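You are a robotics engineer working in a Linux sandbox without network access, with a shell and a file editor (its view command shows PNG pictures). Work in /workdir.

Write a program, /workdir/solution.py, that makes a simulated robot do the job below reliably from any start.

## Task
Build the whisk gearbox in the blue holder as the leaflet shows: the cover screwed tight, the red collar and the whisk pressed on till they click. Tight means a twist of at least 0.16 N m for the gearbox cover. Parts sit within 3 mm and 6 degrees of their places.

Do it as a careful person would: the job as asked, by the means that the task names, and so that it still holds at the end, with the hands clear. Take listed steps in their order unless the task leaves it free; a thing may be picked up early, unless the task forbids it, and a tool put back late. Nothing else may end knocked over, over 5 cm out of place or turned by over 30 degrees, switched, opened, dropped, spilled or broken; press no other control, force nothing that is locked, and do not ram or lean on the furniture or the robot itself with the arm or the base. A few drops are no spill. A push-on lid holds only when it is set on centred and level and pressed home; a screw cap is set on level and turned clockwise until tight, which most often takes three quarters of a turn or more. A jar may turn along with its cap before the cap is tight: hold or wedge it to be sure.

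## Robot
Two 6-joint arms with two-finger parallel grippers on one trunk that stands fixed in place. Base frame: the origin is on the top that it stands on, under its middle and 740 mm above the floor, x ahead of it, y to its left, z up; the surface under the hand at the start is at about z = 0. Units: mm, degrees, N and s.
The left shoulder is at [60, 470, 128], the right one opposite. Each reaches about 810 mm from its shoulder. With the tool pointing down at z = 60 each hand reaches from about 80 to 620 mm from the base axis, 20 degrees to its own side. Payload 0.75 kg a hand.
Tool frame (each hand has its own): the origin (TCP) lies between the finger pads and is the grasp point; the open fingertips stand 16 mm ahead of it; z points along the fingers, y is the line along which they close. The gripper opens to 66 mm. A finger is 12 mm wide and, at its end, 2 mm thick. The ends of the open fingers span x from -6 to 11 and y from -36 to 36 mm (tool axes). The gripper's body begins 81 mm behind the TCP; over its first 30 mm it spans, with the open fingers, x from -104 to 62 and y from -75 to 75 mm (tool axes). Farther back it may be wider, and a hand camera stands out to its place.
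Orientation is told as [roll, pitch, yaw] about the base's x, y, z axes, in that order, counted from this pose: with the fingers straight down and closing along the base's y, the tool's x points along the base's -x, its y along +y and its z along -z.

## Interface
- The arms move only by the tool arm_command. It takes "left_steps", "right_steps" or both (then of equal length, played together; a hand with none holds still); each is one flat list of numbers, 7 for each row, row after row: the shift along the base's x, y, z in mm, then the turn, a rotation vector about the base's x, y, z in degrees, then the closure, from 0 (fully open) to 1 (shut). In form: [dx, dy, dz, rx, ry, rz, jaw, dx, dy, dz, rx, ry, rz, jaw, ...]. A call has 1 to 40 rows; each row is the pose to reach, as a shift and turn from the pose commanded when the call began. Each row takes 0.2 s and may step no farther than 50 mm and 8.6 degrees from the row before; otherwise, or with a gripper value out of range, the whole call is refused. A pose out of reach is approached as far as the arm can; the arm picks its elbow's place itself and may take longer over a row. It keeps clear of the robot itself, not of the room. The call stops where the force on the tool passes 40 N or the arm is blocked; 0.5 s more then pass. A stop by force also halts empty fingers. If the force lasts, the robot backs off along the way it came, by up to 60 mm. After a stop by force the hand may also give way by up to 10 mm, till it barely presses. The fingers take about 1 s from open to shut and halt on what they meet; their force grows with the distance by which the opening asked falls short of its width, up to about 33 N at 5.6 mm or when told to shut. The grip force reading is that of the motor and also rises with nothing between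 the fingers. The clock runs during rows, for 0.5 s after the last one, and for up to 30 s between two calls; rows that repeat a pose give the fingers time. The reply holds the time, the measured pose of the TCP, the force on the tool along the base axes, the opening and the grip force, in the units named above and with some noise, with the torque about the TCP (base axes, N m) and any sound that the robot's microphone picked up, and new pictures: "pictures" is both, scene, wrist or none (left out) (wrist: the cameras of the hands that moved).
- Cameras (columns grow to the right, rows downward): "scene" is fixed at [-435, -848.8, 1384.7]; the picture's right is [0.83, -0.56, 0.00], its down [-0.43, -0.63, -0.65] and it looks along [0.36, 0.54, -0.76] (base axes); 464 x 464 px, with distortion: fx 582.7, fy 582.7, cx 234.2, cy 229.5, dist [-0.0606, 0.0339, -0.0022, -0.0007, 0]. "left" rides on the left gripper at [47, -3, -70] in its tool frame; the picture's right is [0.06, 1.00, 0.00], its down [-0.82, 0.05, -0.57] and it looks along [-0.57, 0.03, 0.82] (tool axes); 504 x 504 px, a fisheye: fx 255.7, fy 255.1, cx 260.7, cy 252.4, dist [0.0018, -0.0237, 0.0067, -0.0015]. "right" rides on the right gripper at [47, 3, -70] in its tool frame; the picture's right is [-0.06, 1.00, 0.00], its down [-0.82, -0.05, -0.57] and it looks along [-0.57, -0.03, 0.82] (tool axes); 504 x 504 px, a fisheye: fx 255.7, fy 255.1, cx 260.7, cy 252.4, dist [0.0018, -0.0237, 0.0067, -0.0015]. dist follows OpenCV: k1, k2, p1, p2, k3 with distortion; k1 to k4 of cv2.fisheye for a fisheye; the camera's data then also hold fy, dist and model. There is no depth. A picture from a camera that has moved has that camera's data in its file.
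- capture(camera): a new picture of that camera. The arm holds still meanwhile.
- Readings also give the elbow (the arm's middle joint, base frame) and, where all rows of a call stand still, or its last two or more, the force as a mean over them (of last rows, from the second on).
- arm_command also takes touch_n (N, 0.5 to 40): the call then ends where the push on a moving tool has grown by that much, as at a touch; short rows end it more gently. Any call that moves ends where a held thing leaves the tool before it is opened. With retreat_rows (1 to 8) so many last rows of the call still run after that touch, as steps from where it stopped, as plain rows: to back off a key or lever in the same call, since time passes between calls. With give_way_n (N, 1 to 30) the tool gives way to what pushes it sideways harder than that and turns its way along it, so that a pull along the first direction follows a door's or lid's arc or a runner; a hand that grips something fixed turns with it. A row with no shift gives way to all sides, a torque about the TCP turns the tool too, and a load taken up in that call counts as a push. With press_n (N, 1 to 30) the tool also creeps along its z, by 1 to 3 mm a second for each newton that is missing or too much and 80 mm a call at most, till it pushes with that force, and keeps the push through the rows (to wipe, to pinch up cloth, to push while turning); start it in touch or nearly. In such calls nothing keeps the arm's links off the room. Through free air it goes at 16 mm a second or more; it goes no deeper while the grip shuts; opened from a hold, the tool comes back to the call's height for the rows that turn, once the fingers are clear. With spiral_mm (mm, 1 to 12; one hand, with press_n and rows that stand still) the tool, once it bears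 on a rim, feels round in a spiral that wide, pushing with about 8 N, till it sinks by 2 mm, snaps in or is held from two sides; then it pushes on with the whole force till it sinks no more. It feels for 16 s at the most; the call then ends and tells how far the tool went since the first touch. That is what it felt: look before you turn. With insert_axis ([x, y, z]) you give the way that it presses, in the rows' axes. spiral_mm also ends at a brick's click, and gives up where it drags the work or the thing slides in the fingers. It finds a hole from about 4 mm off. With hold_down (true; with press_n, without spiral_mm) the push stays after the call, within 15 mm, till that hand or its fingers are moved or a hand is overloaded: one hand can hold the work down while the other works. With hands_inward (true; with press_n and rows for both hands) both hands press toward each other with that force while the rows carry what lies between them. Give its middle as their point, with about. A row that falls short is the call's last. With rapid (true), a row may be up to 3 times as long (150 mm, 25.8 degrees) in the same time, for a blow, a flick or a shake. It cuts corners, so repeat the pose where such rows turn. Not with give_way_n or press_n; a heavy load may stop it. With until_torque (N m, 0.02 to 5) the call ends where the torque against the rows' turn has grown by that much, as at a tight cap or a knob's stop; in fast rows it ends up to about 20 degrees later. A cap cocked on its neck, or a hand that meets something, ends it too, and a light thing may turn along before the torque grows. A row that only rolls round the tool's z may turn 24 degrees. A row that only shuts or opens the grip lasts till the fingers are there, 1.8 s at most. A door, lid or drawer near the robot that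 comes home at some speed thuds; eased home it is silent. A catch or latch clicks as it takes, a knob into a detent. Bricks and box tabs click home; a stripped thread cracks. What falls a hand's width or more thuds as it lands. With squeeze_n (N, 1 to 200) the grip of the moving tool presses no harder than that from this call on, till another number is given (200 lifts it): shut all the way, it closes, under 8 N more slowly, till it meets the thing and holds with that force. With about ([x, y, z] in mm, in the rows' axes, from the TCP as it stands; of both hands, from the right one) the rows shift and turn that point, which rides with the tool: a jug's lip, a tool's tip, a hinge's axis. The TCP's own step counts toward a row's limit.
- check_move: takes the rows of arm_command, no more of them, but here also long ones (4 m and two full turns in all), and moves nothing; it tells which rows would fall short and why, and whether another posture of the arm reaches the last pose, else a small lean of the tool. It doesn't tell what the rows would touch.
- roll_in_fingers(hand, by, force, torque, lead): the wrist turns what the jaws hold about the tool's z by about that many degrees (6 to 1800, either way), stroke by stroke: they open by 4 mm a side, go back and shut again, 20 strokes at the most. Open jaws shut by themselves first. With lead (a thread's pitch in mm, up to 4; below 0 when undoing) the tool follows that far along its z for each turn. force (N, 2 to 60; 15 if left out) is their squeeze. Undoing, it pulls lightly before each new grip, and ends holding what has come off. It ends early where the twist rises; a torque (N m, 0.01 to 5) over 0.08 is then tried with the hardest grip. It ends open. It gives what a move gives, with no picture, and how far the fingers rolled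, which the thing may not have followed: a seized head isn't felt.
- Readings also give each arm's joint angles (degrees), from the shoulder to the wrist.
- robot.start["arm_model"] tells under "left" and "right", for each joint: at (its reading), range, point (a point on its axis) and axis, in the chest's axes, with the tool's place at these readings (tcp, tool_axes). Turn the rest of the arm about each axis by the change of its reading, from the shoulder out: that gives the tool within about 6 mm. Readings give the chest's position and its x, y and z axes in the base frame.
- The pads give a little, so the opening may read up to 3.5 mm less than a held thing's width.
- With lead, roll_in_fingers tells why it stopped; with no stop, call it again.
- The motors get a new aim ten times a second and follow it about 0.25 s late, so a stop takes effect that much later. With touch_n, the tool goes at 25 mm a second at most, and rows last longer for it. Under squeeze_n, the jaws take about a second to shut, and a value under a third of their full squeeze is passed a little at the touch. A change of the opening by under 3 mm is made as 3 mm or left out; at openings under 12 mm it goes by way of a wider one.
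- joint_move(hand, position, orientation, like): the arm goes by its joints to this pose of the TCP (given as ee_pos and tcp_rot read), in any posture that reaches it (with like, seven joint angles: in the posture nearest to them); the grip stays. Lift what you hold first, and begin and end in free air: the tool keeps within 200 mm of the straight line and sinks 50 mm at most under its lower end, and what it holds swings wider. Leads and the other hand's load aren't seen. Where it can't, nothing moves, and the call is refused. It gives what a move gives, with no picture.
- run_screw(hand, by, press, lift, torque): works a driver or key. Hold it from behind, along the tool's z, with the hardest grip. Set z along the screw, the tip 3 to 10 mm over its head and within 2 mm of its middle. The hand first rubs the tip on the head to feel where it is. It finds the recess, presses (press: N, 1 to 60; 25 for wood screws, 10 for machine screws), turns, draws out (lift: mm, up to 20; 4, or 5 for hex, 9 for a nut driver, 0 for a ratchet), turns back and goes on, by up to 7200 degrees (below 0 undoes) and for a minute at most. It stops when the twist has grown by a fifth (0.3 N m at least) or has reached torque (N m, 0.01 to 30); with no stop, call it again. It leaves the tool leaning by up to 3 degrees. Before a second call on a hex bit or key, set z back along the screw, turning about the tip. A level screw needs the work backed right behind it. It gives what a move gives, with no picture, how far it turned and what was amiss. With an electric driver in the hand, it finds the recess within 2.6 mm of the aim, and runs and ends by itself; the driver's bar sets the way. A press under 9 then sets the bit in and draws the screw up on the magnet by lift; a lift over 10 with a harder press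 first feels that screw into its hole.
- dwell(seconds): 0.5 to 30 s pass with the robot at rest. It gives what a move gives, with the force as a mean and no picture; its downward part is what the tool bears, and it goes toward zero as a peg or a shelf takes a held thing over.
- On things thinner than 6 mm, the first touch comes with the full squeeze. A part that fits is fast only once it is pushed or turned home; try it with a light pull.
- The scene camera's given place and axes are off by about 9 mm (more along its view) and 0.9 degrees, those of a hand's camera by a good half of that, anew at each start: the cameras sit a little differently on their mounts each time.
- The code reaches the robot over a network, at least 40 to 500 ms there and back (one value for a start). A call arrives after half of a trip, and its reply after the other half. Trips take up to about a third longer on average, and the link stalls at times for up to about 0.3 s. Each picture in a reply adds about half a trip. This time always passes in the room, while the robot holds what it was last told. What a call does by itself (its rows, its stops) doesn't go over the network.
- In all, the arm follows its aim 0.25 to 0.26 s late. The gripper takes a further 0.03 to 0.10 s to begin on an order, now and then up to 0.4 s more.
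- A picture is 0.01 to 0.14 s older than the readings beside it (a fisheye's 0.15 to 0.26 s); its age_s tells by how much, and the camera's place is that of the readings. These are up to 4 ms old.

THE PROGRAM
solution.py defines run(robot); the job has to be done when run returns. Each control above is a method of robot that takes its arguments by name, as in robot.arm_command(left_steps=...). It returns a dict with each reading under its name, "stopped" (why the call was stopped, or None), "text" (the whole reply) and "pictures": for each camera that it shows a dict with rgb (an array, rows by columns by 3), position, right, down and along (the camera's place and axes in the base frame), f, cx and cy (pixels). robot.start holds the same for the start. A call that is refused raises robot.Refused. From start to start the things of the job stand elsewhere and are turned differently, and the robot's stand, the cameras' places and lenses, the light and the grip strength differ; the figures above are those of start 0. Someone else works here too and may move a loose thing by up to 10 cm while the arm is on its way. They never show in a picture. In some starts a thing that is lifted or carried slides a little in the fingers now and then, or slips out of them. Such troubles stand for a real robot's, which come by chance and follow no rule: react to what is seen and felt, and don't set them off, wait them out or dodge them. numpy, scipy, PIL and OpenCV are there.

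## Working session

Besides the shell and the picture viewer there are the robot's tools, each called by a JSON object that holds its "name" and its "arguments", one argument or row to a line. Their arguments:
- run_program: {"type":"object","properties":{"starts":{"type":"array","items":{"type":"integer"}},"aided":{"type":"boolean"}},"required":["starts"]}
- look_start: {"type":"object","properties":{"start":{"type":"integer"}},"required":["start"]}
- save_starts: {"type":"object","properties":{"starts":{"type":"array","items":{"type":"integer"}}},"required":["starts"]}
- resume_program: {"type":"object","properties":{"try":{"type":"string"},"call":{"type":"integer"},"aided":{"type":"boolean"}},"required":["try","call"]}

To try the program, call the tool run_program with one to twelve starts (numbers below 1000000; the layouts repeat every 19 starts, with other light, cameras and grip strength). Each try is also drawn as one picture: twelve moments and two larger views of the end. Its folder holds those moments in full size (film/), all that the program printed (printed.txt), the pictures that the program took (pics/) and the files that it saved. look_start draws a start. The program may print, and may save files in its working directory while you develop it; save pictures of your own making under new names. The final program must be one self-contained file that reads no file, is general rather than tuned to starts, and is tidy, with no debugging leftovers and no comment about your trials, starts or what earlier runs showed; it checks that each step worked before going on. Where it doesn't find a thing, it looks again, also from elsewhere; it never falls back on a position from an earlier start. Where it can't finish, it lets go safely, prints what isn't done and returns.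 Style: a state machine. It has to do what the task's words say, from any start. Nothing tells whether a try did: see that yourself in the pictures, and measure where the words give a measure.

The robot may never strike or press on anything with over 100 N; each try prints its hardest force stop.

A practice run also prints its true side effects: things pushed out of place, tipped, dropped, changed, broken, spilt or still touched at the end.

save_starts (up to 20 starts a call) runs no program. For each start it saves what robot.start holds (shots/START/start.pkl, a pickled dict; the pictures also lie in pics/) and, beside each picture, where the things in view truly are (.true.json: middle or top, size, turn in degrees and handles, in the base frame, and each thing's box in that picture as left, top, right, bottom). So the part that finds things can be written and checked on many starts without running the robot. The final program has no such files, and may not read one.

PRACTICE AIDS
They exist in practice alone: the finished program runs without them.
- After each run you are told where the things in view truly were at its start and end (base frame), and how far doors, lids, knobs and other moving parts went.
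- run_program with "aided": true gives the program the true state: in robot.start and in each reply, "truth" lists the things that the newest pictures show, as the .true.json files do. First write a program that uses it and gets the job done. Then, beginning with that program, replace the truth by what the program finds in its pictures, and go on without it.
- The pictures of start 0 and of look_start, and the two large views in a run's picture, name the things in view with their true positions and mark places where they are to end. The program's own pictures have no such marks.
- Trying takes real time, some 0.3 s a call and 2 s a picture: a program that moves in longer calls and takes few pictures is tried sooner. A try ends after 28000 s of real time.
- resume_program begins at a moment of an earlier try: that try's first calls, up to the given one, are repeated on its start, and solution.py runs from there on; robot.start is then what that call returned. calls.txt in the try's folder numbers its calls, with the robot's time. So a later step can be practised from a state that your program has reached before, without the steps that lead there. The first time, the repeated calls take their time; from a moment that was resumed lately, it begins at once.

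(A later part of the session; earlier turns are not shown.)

View /workdir/v/b.png

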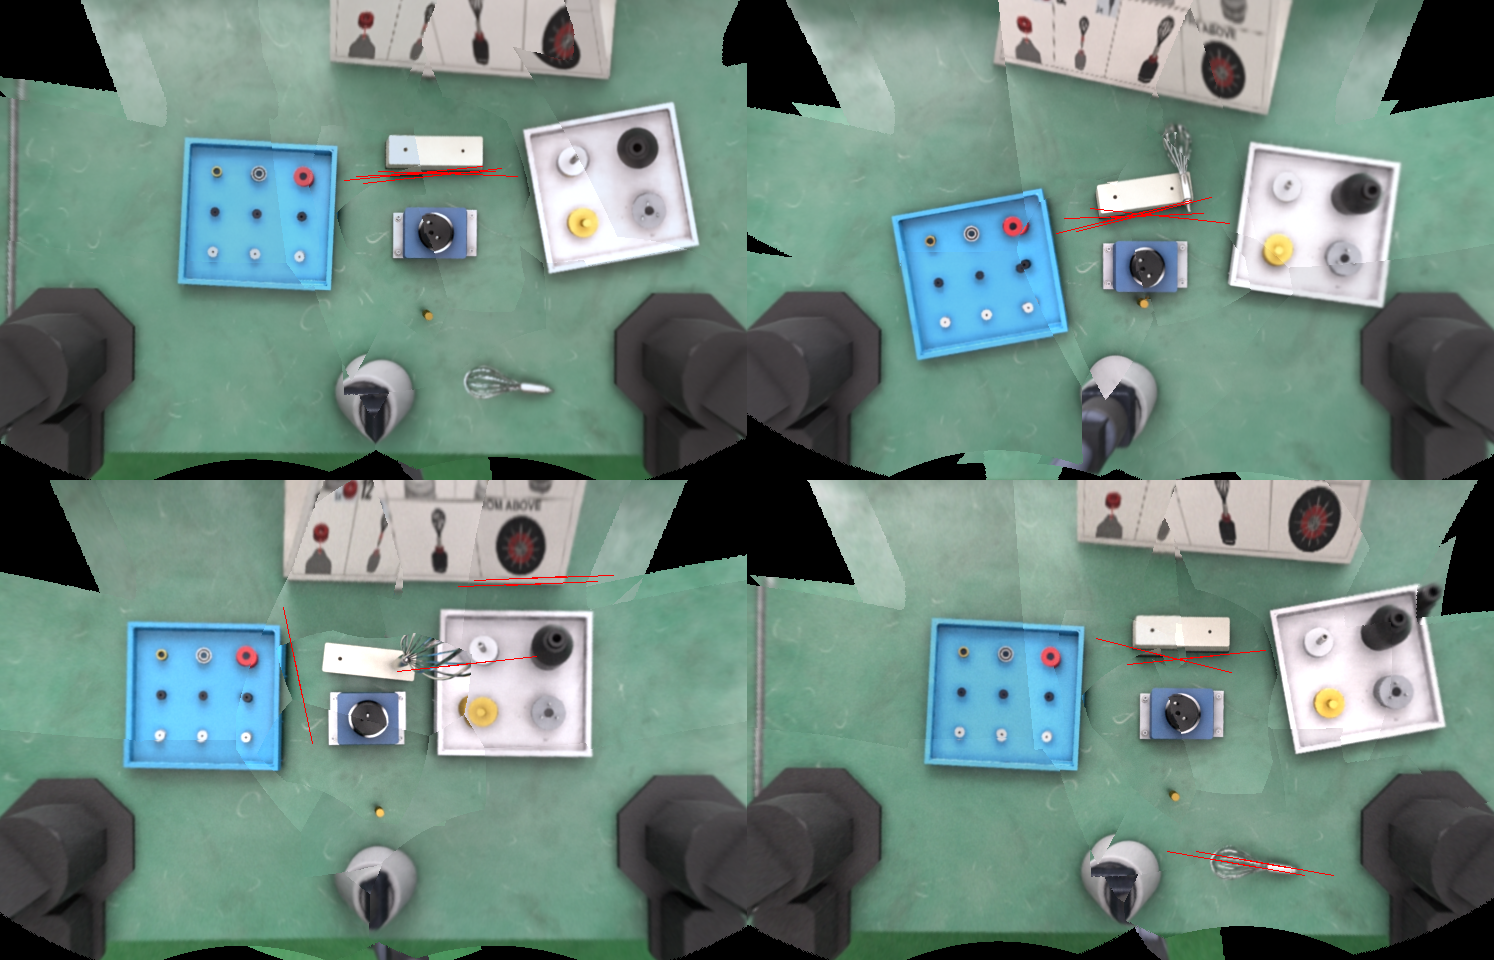

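```bash
cd /workdir; grep -n "class Obstacle" -A52 src/10_geometry.py; head -1 runs/037_start111/out.txt | cut -c1-900; grep -n "search" runs/037_start111/out.txt | sed -E "s/.*(\('white p[^)]*\)).*/\1/" | head -8; grep -n "spindle gear" runs/037_start111/out.txt | cut -c1-200; grep -n "TROUBLE" runs/037_start10[58]/out.txt runs/037_start103/out.txt | head -6 | cut -c1-200; head -1 runs/037_start108/out.txt | cut -c1-900
```

```text
166:class Obstacle:
167-    """An upright box with rounded edges that stands on the bench; it may lean along its x."""
168-
169-    def __init__(self, pose, top, half=(0.0, 0.0), radius=0.0, lean=0.0):
170-        frame = pose.inverse()
171-        self.axes = np.array([frame.R[0] - lean * Z, frame.R[1], Z])
172-        self.origin, self.half, self.radius = np.r_[frame.p[:2], -top], half, radius
173-
174-
175:class Obstacles:
176-    """Many obstacles at once."""
177-
178-    def __init__(self, many):
179-        self.axes, self.origin, self.half, self.radius = (
180-            np.array([getattr(one, name) for one in many], np.float32) for name in ('axes', 'origin', 'half', 'radius'))
181-
182-    def distances(self, points):
183-        """The distance of each point, in the columns, from each obstacle; it is below 0 inside."""
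184-        x, y, z = np.moveaxis(self.axes @ np.reshape(points, (-1, 3)).T.astype(np.float32) + self.origin[..., None], 1, 0)
185-        x, y = np.abs(x) - self.half[:, :1], np.abs(y) - self.half[:, 1:]
186-        aside = np.sqrt(np.maximum(x, 0) ** 2 + np.maximum(y, 0) ** 2) + np.minimum(np.maximum(x, y), 0)
187-        return np.maximum(aside - self.radius[:, None], z)
188-
189-    def clearances(self, points):
190-        """How far the points stay from each obstacle."""
191-        return self.distances(points).min(1)
  20 t  68.9 survey     [('gearbox', [327, -372, 4]), ('black p', [205, 124, 4]), ('nose co', [266, 114, 4]), ('yellow ', [207, -303, 4]), ('black p', [226, 251, 4]), ('black p', [216, 187, 4]), ('white p', [145, 133, 4]), ('pin dec', [236, -399, 4]), ('white p', [155, 198, 4]), ('brass p', [358, 10, 0]), ('spindle', [278, 177, 4]), ('white p', [387, -170, 0]), ('spindle', [299, -276, 4]), ('wire wh', [387, -177, 28])]
('white p', [226, -151, 6])
('white p', [217, -146, 6])
('white p', [139, -264, 17])
('white p', [246, -39, 6])
('white p', [170, 261, 4])
116: 285 t 716.1 search     [('gearbox', [327, -372, 4]), ('nose co', [266, 114, 4]), ('spindle', [278, 177, 4]), ('wire wh', [393, -224, 5]), ('brass b', [290, 242, 4])]
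108: 242 t 590.7 approach   spindle gear r op 62.6 F[0.8 0.9 3.4] lean0 at[ 302.5 -280.1    3.9] presence0.69 
109: 243 t 593.7 close_in   spindle gear r op 62.6 F[1.1 1.2 3.3] lean0 at[ 302.6 -280.2    3.9] presence0.54 
110: 245 t 597.2 grasp      spindle gear r op 43.9 F[2.5 1.2 7.3] lean0 held[ 2.8  0.1 21.1]  
111: 247 t 602.1 carry      spindle gear r op 43.9 F[-0.2 -0.4  3. ] lean0 miss[-0.2 -1.8 16.4] held[ 2.8  0.1 21.1] tilt0.4  
112: 250 t 606.8 aim        spindle gear r op 43.9 F[ 5.   9.7 -0.5] miss[0.8 0.1 0.8] held[ 2.6  0.1 21.1] tilt0.1  
113: 252 t 610.7 land       spindle gear r op 43.9 F[0.6 2.4 8.5] miss[ -0.8   0.6 -10.2] held[ 2.6  0.1 21.1] tilt0.2  
114: 255 t 617.5 release    spindle gear r op 53.8 F[-1.4  0.6 -5.8] spin[0.  1.1 0. ]fit0.82 showing0.98 
115: 255 t 617.5 approach   spindle gear r op 53.8 F[-1.4  0.6 -5.8] lean0 at[ 302.6 -280.2    3.9]  
runs/037_start105/out.txt:3:24 TROUBLE in approach the brass pinion is not where it was seen presence0.13 NO
runs/037_start108/out.txt:19:58 TROUBLE in approach the white planet gear is not where it was seen presence0.00 NO
runs/037_start108/out.txt:69:174 TROUBLE in aim the black planet gear has tilted in the fingers pin [ 0.1 -1.   0. ]fit0.93
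runs/037_start103/out.txt:76:182 TROUBLE in lift_again the black planet gear does not go on
runs/037_start103/out.txt:110:254 TROUBLE in aim the spindle bearing has tilted in the fingers spin[1.7 1.3 0.1]fit0.59
runs/037_start103/out.txt:144:362 TROUBLE in approach no hand can take the wire whisk
  20 t  67.9 survey     [('black p', [207, 216, 4]), ('white p', [171, 299, 4]), ('white p', [192, 360, 4]), ('white p', [149, 237, 4]), ('black p', [229, 277, 4]), ('yellow ', [151, -212, 4]), ('black p', [250, 339, 4]), ('nose co', [266, 195, 4]), ('gearbox', [274, -274, 4]), ('brass p', [445, -15, 0]), ('spindle', [287, 257, 4]), ('pin dec', [184, -307, 4]), ('brass b', [309, 318, 4]), ('spindle', [241, -181, 4]), ('wire wh', [411, -112, 5])]
```

```bash
cd /workdir; wc -l src/*.py; ls dev
```

```text
   191 src/10_geometry.py
   216 src/20_camera.py
   245 src/30_calibration.py
   218 src/40_arm.py
    66 src/45_map.py
   314 src/50_parts.py
    75 src/55_kit.py
   219 src/60_bench.py
   498 src/70_build.py
  2042 total
__pycache__
ba.pkl
ba.py
ba2.pkl
ba2.py
ba3.pkl
ba3.py
base.py
build.sh
cam.py
col.py
collect.py
dry.py
e1.py
e2.py
e3.py
e4.py
e5.py
ed.py
edges.py
fing.py
grab.py
hook.py
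kin.py
load.py
model.py
mot.py
moves.txt
plot.py
replay.py
sheet.py
show.py
sm.py
smoke.py
t_cal.py
t_col.py
t_cov.py
t_dim.py
t_dim2.py
t_find.py
t_fing.py
t_fing2.py
t_fing3.py
t_g.py
t_hold.py
t_lay.py
t_lie.py
t_lie2.py
t_lie3.py
t_lie4.py
t_map.py
t_mot.py
t_mot2.py
t_mot3.py
t_parts.py
t_pin.py
t_plan.py
t_size.py
t_slide.py
t_survey.py
t_tint.py
t_tray.py
t_vis.py
t_whisk.py
tr.py
trace.py
x1.py
x2.py
x3.py
x4.py
x5.py
y1.py
y2.py
zerr.py
```

```bash
cd /workdir; cat src/50_parts.py src/55_kit.py
```

```text
# ---------------------------------------------------------------- parts

def silhouette(eye, centre, radius, low, high, colour, count=12):
    """The two sides of an upright cylinder, as seen from the eye."""
    spread = np.arccos(min(1.0, radius / length((eye - centre)[:2]))) / RAD
    feet = {side: centre + radius * towards(heading(eye - centre) + side * spread) for side in (1, -1)}
    return Edges.join(*(Edges.line(*(foot + np.outer([low, high][::side], Z)), colour, count, 1) for side, foot in feet.items()))


def pin_outlines(eye, pins):
    """The outlines of the deck's pins, as seen from the eye."""
    outlines = []
    for pin in pins:
        foot, cap = Edges.circle(1.9, 16, ANY, 12, pin), Edges.circle(1.7, 25, ANY, 12, pin)
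        outlines += [foot[foot.wall_seen(eye) > 0], cap[cap.wall_seen(eye) < 0.1]]
        outlines += [silhouette(eye, pin, 1.9, 15.5, 25, ANY, 6)] if length((eye - pin)[:2]) > 15 else []
    return Edges.join(*outlines)


def by_pins(view, pose, span):
    """The deck's pose, turned by up to span degrees so that its x points to a pin."""
    eye, angles = pose.inverse()(view.pose.p), np.arange(-span, span, 1.0)
    scores = [view.contrast(pin_outlines(eye, Holder.PINS @ turn(angle * Z).T).placed(pose), np.zeros((1, 3)))[0] for angle in angles]
    return spun(pose, angles[np.convolve(scores, np.hanning(9), 'same').argmax()])


class Shape:
    """A round part that stands with its foot at z = 0.

    drums: radius and top of its stacked cylinders; face: inner and outer radius, height and shade of its main face;
    rings: circles that show all round; rims: circles that show only where the wall below them is hidden;
    feet: the same, where the wall above them shows; rough: circles too ragged to measure by;
    walls: radius, bottom, top and colour of sides that show against the bench; pins: where pins stand on it;
    gauge: how much its size in one view is to be trusted for its distance, from 0 to 1.
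    """

    def __init__(self, drums, face, rings=(), rims=(), feet=(), rough=(), walls=(), pins=(), blur=0.6, gauge=0.0):
        self.drums, self.face, self.walls, self.pins, self.blur, self.gauge = drums, face, walls, pins, blur, gauge
        self.rings, self.rims, self.feet, self.rough = ([Edges.circle(*circle) for circle in group]
                                                        for group in (rings, rims, feet, rough))
        self.radius, self.height = max(radius for radius, _ in drums), drums[-1][1]

    def groups(self, pose, eye, rough):
        """The edges that show from the eye, feature by feature."""
        eye = pose.inverse()(eye)
        groups = self.rings + [rim[rim.wall_seen(eye) < 0.03] for rim in self.rims]
        groups += [foot[foot.wall_seen(eye) > 0.03] for foot in self.feet] + (self.rough if rough else [])
        groups += [pin_outlines(eye, self.pins)] if len(self.pins) else []
        for radius, low, high, colour in self.walls:
            groups += [silhouette(eye, np.zeros(3), radius, low, high, colour)] * bool(length(eye[:2]) > 2 * radius)
        for radius, top in self.drums:
            groups = [edges[(length(edges.points[:, :2]) < radius + 0.5)
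                            | ~behind_cylinder(edges.points, eye, np.zeros(3), radius + 1, top)] for edges in groups]
        return [edges.placed(pose) for edges in groups if len(edges)]

    def hull(self, pose):
        feet = [0.0] + [top for _, top in self.drums]
        return pose(np.vstack([Edges.circle(radius + 1, z, ANY, 16).points
                               for (radius, top), foot in zip(self.drums, feet) for z in (foot, top)]))

    def obstacles(self, pose):
        return [Obstacle(pose, pose.p[2] + top, radius=radius) for radius, top in self.drums]

    def resting(self, place, direction, heights):
        """The pose in which it rests at the place; heights gives what lies below."""
        return Pose(place, turn(direction * Z)).at_height(heights(place))

    def likeness(self, rgb):
        """How like the main face these colours are, from 0 to 1."""
        red, green, blue = np.moveaxis(np.log(rgb + 8), -1, 0)
        shade = np.array(self.face[3])
        spread = 0.13 + 0.3 * length(shade[:2])
        return np.exp(-0.5 * (((red - green - shade[0]) ** 2 + (blue - green - shade[1]) ** 2) / spread ** 2
                              + ((green - shade[2]) / 0.45) ** 2))

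    def candidates(self, views, heights, obstacles):
        """Poses in which the part may stand, going by its main face alone."""
        inner, outer, height, _ = self.face
        above = Map(views, height + 3, 1.5 if outer < 20 else 2.5)
        radius = length(above.offsets(outer))
        score = above.mean(self.likeness(above.rgb), (radius >= inner) & (radius <= outer - 0.6))
        score *= above.along(Edges.circle(outer, 0, ANY))
        poses = [self.resting(place, 0, heights) for place in above.peaks(score, 24, outer)]
        return [pose for pose in poses if obstacles.clearances(self.hull(pose + 4 * Z)).min() > -4.5][:8]

    def colouring(self, view, pose):
        """How well the main face's colour shows at this pose, from 0 to 1."""
        inner, outer, height, _ = self.face
        pixels = view.project(pose(Edges.circle((inner + outer) / 2, height, ANY, 24).points))
        return np.sort(self.likeness(view.colours(pixels[None])[0]) * view.is_clear(pixels))[8:].mean()

    def presence(self, view, pose):
        """How well the part's edges and colour show at this pose, from 0 to 1."""
        shares = [view.contrast(edges, np.zeros((1, 3)))[0] for edges in self.groups(pose, view.pose.p, True)]
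        return float(np.sqrt(self.colouring(view, pose)) * np.prod(np.maximum(shares, 0.02)) ** (1 / len(shares)))

    def boldest(self, view, pose):
        """How well the best of its long edges shows at this pose, from 0 to 1."""
        groups = [edges for edges in self.groups(pose, view.pose.p, True) if len(edges) > 15]
        return max((view.contrast(edges, np.zeros((1, 3)))[0] for edges in groups), default=0.0)

    def refit(self, view, pose, heights, span):
        """The pose within about span of this one in which the part rests in the view."""
        return self.locate(view, pose, (span, span, 0.1))[0]

    def sized(self, view, pose):
        """The pose at the distance that the part's size tells, and the share of its edges that fit there."""
        for _ in range(3):
            pose, fit = self.locate(view, pose, (1, 1, 3), pose)
        return pose, fit

    def gauged(self, view, pose):
        """The pose moved towards the distance that the part's size tells; a large difference is trusted more."""
        shift = self.sized(view, pose)[0].p - pose.p if self.gauge else np.zeros(3)
        distance = min(length(shift), 12)
        return pose + unit(shift) * (self.gauge * distance + 0.5 * max(0, distance - 3))

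    def locate(self, view, pose, spans, frame=None):
        """Finds the part near the pose; gives its pose and the share of its edges that fit.

        spans: how far it may be shifted along the frame's axes and, if there are six, turned about them.
        It is searched for along the first two, and then measured along all.
        """
        frame = frame or Pose(pose.p)
        grids = np.meshgrid(*(0.5 * np.arange(-int(2 * span), int(2 * span) + 1) for span in spans[:2]))
        offsets = np.stack([grid.ravel() for grid in grids], 1) @ frame.R.T[:2]
        scores = sum(view.contrast(edges, offsets) for edges in self.groups(pose, view.pose.p, True))
        offset = offsets[(scores - 1e-4 * length(offsets)).argmax()]
        pose, frame, view = pose + offset, frame + offset, view.blurred(self.blur)
        local, stiffness, change = frame.inverse() @ pose, np.diag(np.minimum(spans, 3.0) ** -2), np.zeros(6)
        for reach in (4, 3, 2, 2):
            edges = view.visible(Edges.join(*self.groups(pose, view.pose.p, False)))
            if len(edges) < 10:
                return pose, 0.0
            distance, slope, found = view.match(edges, reach, 4)
            slope = np.c_[slope @ frame.R, np.cross(edges.points - frame.p, slope) @ frame.R * RAD][:, :len(spans)]
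            weight = edge_weights(distance, found, reach)
            change[:len(spans)] += np.linalg.solve(stiffness + slope.T @ (slope * weight[:, None]),
                                                   slope.T @ (weight * distance) - stiffness @ change[:len(spans)])
            pose = frame @ Pose(change[:3], turn(change[3:])) @ local
        return pose, float((found & (np.abs(distance) < 0.8)).mean())


class Rod(Shape):
    """A slim round part that may lie on its side; its z runs from its tip.

    PROFILE: places along it and its radii there; BALANCE: the place where its weight acts;
    SIDES: radius, start, end, colour and number of points of the stretches whose sides show;
    STEPS: radius, place, colour and number of points of their ends; SLACK: how far a rough fit may be off along it.
    """

    PROFILE = BALANCE = SIDES = STEPS = SLACK = None

    def radii(self, along):
        return np.interp(along, *self.PROFILE)

    def hull(self, pose):
        return pose(np.vstack([Edges.circle(radius + 1, z, ANY, 8).points for z, radius in self.PROFILE.T]))

    def obstacles(self, pose):
        along = np.arange(0, self.height - 3, 6.0)
        return [Obstacle(Pose(point), point[2] + radius, radius=radius + 1)
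                for point, radius in zip(pose(np.outer(along, Z)), self.radii(along + 3))]

    def resting(self, place, direction, heights):
        """The pose in which it lies with its balance point over the place."""
        along = np.arange(0.5, self.height, 1.0)
        under = heights(place * (1 - Z) + np.outer(along - self.BALANCE, towards(direction))) + np.minimum(self.radii(along), 20.7)
        rises = np.arange(-14, 14.1, 0.25)
        balance = (under - np.outer(np.sin(rises * RAD), along - self.BALANCE)).max(1)
        axes = turn(direction * Z) @ turn((90 - rises[balance.argmin()]) * Y)
        return Pose([place[0], place[1], balance.min()], axes) + -self.BALANCE * axes[:, 2]

    def groups(self, pose, eye, rough):
        eye = pose.inverse()(eye)
        groups = [silhouette(eye, np.zeros(3), *side) for side in self.SIDES]
        for radius, z, colour, count in self.STEPS:
            angles = heading(eye) + np.linspace(-55, 55, count)
            groups.append(Edges(radius * towards(angles) + z * Z, towards(angles + 90), colour))
        return [edges.placed(pose) for edges in groups]

    def climb(self, views, pose, heights, step):
        """The lying pose near this one in which it shows best."""
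        def rate(guess):
            return sum(self.presence(view, self.resting(guess, guess[2], heights)) for view in views)

        best, swing = np.r_[pose(self.BALANCE * Z)[:2], heading(pose.R[:, 2])], 140 / self.height * Z
        score = rate(best)
        while step > 0.4:
            along, across = towards([best[2], best[2] + 90])
            ways = np.array([2 * along, across, swing - 0.8 * across, swing + 0.5 * across])
            guesses = best + step * np.vstack([ways, -ways])
            scores = [rate(guess) for guess in guesses]
            if max(scores) > score + 1e-3:
                best, score = guesses[np.argmax(scores)], max(scores)
            else:
                step /= 2
        return self.resting(best, best[2], heights)

    def refit(self, view, pose, heights, span):
        if is_upright(pose):
            return self.locate(view, pose, (min(span, 6), min(span, 6), 0.5))[0]
        pose = self.climb([view], pose, heights, span / 4)
        frame = Pose(pose(0.3 * self.height * Z), pose.R @ turn(-90 * Y))
        return self.locate(view, pose, (self.SLACK, 2, 1, 0.01, 1, 2), frame)[0]


class FallenPinion(Rod):
    """The pinion on its side or on its head: a brass head on a steel shaft."""

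    PROFILE, BALANCE, SLACK = np.array([[0, 9, 9, 18], [2.3, 2.3, 6.3, 6.3]]), 12.0, 2
    BRASS = (RED - BLUE) / 2
    SIDES, STEPS = ((2.2, 0, 8.5, ANY, 6), (6.2, 9, 18, BRASS, 6)), ((1.5, 0, ANY, 3),)
    UNDERSIDE = [Edges.circle(6.15, 9, -BRASS - BRIGHT / 2), Edges.circle(2.3, 0, ANY, 24)]

    def __init__(self):
        super().__init__([(2.5, 9), (6.3, 18)], (3, 5.7, 13.5, None), blur=1.8)

    def likeness(self, rgb):
        return ramp(np.log((rgb[..., :2].min(-1) + 8) / (rgb[..., 2] + 8)), 0.05, 0.35)

    def facing(self, pose, eye):
        """1 if the eye sees it nearly along its axis from the head's end, -1 if from the tip's end, and 0 if from the side."""
        cosine = unit(eye - pose(self.BALANCE * Z)) @ pose.R[:, 2]
        return int(np.sign(cosine)) if abs(cosine) > np.cos(40 * RAD) else 0

    def groups(self, pose, eye, rough):
        end, local = self.facing(pose, eye), pose.inverse()(eye)
        if end < 0:
            return [ring.placed(pose) for ring in self.UNDERSIDE]
        groups = [] if end else super().groups(pose, eye, rough)
        for z, outward in ((9, -1), (18, 1)):
            side = np.sign(local[2] - z)
            rim = Edges.circle(6.0, z, side * self.BRASS, 48 if end else 20)
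            groups.append(rim[(rim.wall_seen(local) > 0) == (side != outward)].placed(pose))
        return [edges for edges in groups if len(edges)]

    def refit(self, view, pose, heights, span):
        """Seen along its axis, its size helps to tell its distance; seen along the bench, it keeps its distance."""
        if self.facing(pose, view.pose.p):
            pose = self.locate(view, pose, (span, span, 0.1), pose)[0]
            sized, fit = self.sized(view, pose)
            return pose + (fit > 0.6) * (sized.p - pose.p) / 2
        if pose.R[2, 2] < -0.9:
            across = Pose(pose.p, turn(heading(pose.p - view.pose.p) * Z) @ turn(90 * Y))
            return self.locate(view, pose, (min(span, 5), span, 0.1), across)[0]
        return super().refit(view, pose, heights, span)

    def lying(self, view, head, heights):
        """The pose in which its side shows best, with its head near the line of sight through this point."""
        place, around = view.onto(head, heights(head) + 6), np.vstack([Edges.circle(r, 0, ANY, 4 * r).points for r in range(1, 13)])
        for _ in range(4):
            brass = self.likeness(view.colours(view.project(place + around)[None])[0])
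            place = place + brass @ around / (brass.sum() + 1)
        guesses = [self.resting(place - 1.5 * towards(direction), direction, heights) for direction in range(0, 360, 15)]
        fits = (self.locate(view, guess, (1.5, 1.5, 0.1))[0] for guess in guesses)
        best = max((fit for fit in fits if not self.facing(fit, view.pose.p)), key=functools.partial(self.presence, view))
        return self.refit(view, best, heights, 4)

    def upturned(self, view, head, heights):
        """The pose in which it stands on its head, with that near the line of sight through this point."""
        return self.refit(view, Pose(view.onto(head, heights(head) + 9) + 9 * Z, turn(180 * X)), heights, 2)

    def colouring(self, view, pose):
        if self.facing(pose, view.pose.p):
            return super().colouring(view, pose)
        head, shaft = (view.colours(view.project(pose(np.outer(np.arange(*span), Z)))[None]) for span in ((11, 17), (1, 5)))
        return self.likeness(head).mean() * (1 - np.maximum(greenness(shaft), self.likeness(shaft)).mean())


class Whisk(Rod):
    """The whisk, from the tip of the shank to the top of the balloon."""

    PROFILE = np.array([[0, 11, 11, 16, 16, 55, 55, 75, 95, 105, 114, 123, 131, 137, 139],
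                        [2.4, 2.4, 5.0, 5.0, 6.85, 6.85, 4, 9.5, 17.5, 20.5, 21.5, 19.5, 14.5, 7, 1]])
    BALANCE, SLACK = 65.0, 18
    SIDES = ((2.4, 1, 11, ANY, 8), (5.0, 11, 16, ANY, 4), (6.85, 17, 48, ANY, 14))
    STEPS = ((1.9, 0, ANY, 5), (5.0, 11, ANY, 9), (6.4, 16, ANY, 11), (4.2, 55, ANY, 7))

    def __init__(self):
        super().__init__([(6.85, 55), (21.5, 139)], None)
        self.wires = self.meridians(np.arange(60, 136, 4.0), 36)
        self.star = self.meridians(np.array([131, 133, 135, 136.5, 137.5, 138.3]), 6)

    def meridians(self, along, apart):
        """Lines so many degrees apart that run along the balloon like its wires."""
        lines = np.array([self.radii(along)[:, None] * towards(angle) + along[:, None] * Z for angle in range(0, 360, apart)])
        return Edges(lines.reshape(-1, 3), unit(np.gradient(lines, axis=1)).reshape(-1, 3), ANY)

    def candidates(self, views, heights, obstacles):
        """Poses in which it may lie, going by the run of its wires."""
        above, directions = Map(views, 20, 2.0), np.arange(0, 360, 8)
        above.seen *= [obstacles.distances(row * (1 - Z)).min(0) > 4 for row in above.points]
        wires = self.wires[self.wires.points[:, 0] > -1]
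        scores = np.array([above.along(wires.placed(self.resting(np.zeros(3), direction, lambda points: 0)))
                           for direction in directions])
        poses = []
        for place in above.peaks(scores.max(0), 4, 25):
            direction = directions[scores[:, (above.points == place).all(-1)].argmax()]
            poses += [self.resting(place, direction, heights), self.resting(place + 80 * towards(direction), direction + 180, heights)]
        return poses

    def presence(self, view, pose):
        """How well the wires and the handle show at this pose, from 0 to 1."""
        wires, handle = (view.alignment(edges, np.zeros((1, 3)))[0]
                         for edges in (self.wires.placed(pose), Edges.join(*self.groups(pose, view.pose.p, True)[:3])))
        axis = view.project(pose(np.outer(np.arange(2, 55, 3), Z)))
        return 0.6 * wires + 0.4 * handle - 0.3 * greenness(view.colours(axis[None])).mean()

    def crown(self, view, pose):
        """How far the crossing of its wires lies beside where it would if it stood so; None if it does not show."""
        offsets = np.array([[x, y, 0] for x in np.arange(-12, 12.1, 0.75) for y in np.arange(-12, 12.1, 0.75)])
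        scores = view.alignment(self.star.placed(pose), offsets)
        return offsets[scores.argmax()] if scores.max() > 0.27 else None
LEANS = {lean: (lean / (10 if lean > 0 else 13)) ** 2 for lean in (0, 12, -12, 24, -24, 38, -38)}
RIGHTING_LEAN = -52


class Part:
    """What is known beforehand of one kind of part.

    shape: how it looks standing loose; fallen: how it looks on its side, if it can fall;
    seated: the features to measure it by in the build, if others go onto it;
    width, grip: where the fingertips take it, as its width there and the height above its foot;
    meet, seat, release: the height of its foot where it first meets the build, where it is home and where it is let go;
    leans: the angles between its axis and the fingers at which it can be held, each with its cost;
    depth: how far the fingertips pass the grip.
    """

    def __init__(self, name, shape, width, grip, meet, seat, release=None, leans=LEANS, depth=0, fallen=None, seated=None):
        self.name, self.shape, self.fallen, self.width, self.grip = name, shape, fallen, width, grip
        self.meet, self.seat, self.release, self.leans, self.depth = meet, seat, release or seat, leans, depth
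        self.seated = Shape(shape.drums, shape.face, **seated) if seated else shape

    def held(self, lean):
        """Its pose in the tool frame when it is held at this lean."""
        axes = tool_axes(0, -lean).T
        grip = max(self.grip, 2.5 + 5 * np.sin(abs(lean) * RAD))
        return Pose(FINGERTIP - self.depth * Z - grip * axes[:, 2], axes)


PINION = Part('brass pinion', Shape(
    [(2.5, 9), (6.3, 18)], (0, 5.7, 18, (0.2, -0.55, 5.1)),
    rings=[(6.03, 18, RED + BRIGHT)], blur=1.8, gauge=0.4), 12, 13, 36, 27, release=32,
    leans={**LEANS, -45: 30, RIGHTING_LEAN: 32, -68: 40, -90: 40, -112: 45, -130: 50, 128: 50, 135: 50, 142: 50}, fallen=FallenPinion())
WHITE_PLANET = Part('white planet gear', Shape(
    [(7.6, 9)], (2.8, 6.8, 9, (0, 0.03, 5.5)),
    rings=[(2.05, 9, -BRIGHT, 24)], rough=[(6.9, 9, BRIGHT + RED)]), 13, 2.5, 46, 36)
BELL = Part('yellow bell gear', Shape(
    [(22.5, 12), (6.3, 26)], (9, 22.5, 12, (0.1, -0.6, 5.35)),
    rims=[(22.5, 12, -BLUE, 72)]), 45, 5.5, 46, 36)
DECK = Part('pin deck', Shape(
    [(25.6, 16)], (9, 25.6, 16, (0, 0.04, 5.2)),
    rings=[(6.8, 16, -BRIGHT, 36)], rims=[(25.6, 16, ANY, 72)]), 51, 7, 52, 36,
    seated=dict(rims=[(25.6, 16, ANY, 72)], pins=Holder.PINS))
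BLACK_PLANET = Part('black planet gear', Shape(
    [(7.6, 9)], (2.8, 6.8, 9, (-0.08, 0.15, 4.25)),
    rims=[(6.9, 9, -BRIGHT)], feet=[(6.9, 0, -BRIGHT)], blur=1.8), 13, 2.5, 62, 52)
SPINDLE = Part('spindle gear', Shape(
    [(22.5, 12), (4.9, 40)], (9, 22.5, 12, (0, 0.04, 5.45)),
    rings=[(3.0, 40, -BRIGHT, 24)], rims=[(22.5, 12, ANY, 72)], walls=[(4.9, 14, 38, -BRIGHT)]), 45, 4.5, 62, 53,
    seated=dict(rings=[(21.95, 12, BRIGHT, 90)], feet=[(4.9, 12, -BRIGHT, 36)]))
BUSH = Part('brass bush', Shape(
    [(7.7, 9)], (5.2, 7.7, 9, (0.08, -0.38, 5.15)),
    rings=[(7.7, 9, -BLUE), (5.2, 9, BLUE, 32)]), 15, 2.5, 93, 65)
BEARING = Part('spindle bearing', Shape(
    [(11.7, 8)], (5.5, 11.2, 8, (-0.02, 0.05, 4.7)),
    rings=[(10.2, 8, -BRIGHT), (7.2, 8, BRIGHT, 36), (5.3, 8, -BRIGHT, 32)]), 23, 2.5, 93, 74)
COVER = Part('gearbox cover', Shape(
    [(28.5, 42), (23, 51), (15, 59), (10.5, 68)], (0, 28.5, 42, (0.02, 0.03, 4.1)),
    rings=[(5.2, 68, -3 * BRIGHT, 36)], rims=[(28.5, 42, -BRIGHT, 72)]), 57, 33, 52, 32)
COLLAR = Part('nose collar', Shape(
    [(15, 10.5)], (6.5, 14.6, 10.5, (0.95, 0.08, 4.5)),
    rings=[(5.8, 10.5, -RED, 36)], rims=[(14.8, 10.2, RED)], walls=[(15.1, 0, 8.5, RED)]), 29, 3, 94, 87,
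    seated=dict(rims=[(15, 10.2, RED)], walls=[(15.2, 0.5, 8.5, RED)]))
WHISK = Part('wire whisk', Whisk(), 13.5, 28, 93, 87, leans={46: 2.0, 54: 0.3, 62: 0.0, 70: 0.8, 78: 6.0, 90: 15.0}, depth=4.5)

# The leaflet's steps: each part, and its place in the holder's frame.
AXIS = np.zeros(3)
STEPS = [(PINION, AXIS), *((WHITE_PLANET, pin) for pin in Holder.PINS), (BELL, AXIS), (DECK, AXIS),
         *((BLACK_PLANET, pin) for pin in Holder.PINS), (SPINDLE, AXIS), (BUSH, AXIS), (BEARING, AXIS),
         (COVER, AXIS), (COLLAR, AXIS), (WHISK, AXIS)]
CARRIERS = {BLACK_PLANET: DECK, BUSH: SPINDLE, BEARING: SPINDLE, WHISK: COLLAR}
RELEASE_MARGINS = {PINION: 4.5, BELL: 15, DECK: 15, SPINDLE: 15, BUSH: 13, BEARING: 13, COLLAR: 13}
SLACKS = {COVER: 10, COLLAR: 4.5, WHISK: 4.5}
HOMES = {COVER: 26, COLLAR: 86, WHISK: 81}
PRESS_OPENINGS = {COLLAR: 17, WHISK: 12}
PRESS_LEANS = {**LEANS, 50: 25.0, -50: 20.0}
PARTS = list(dict.fromkeys(part for part, _ in STEPS))
```

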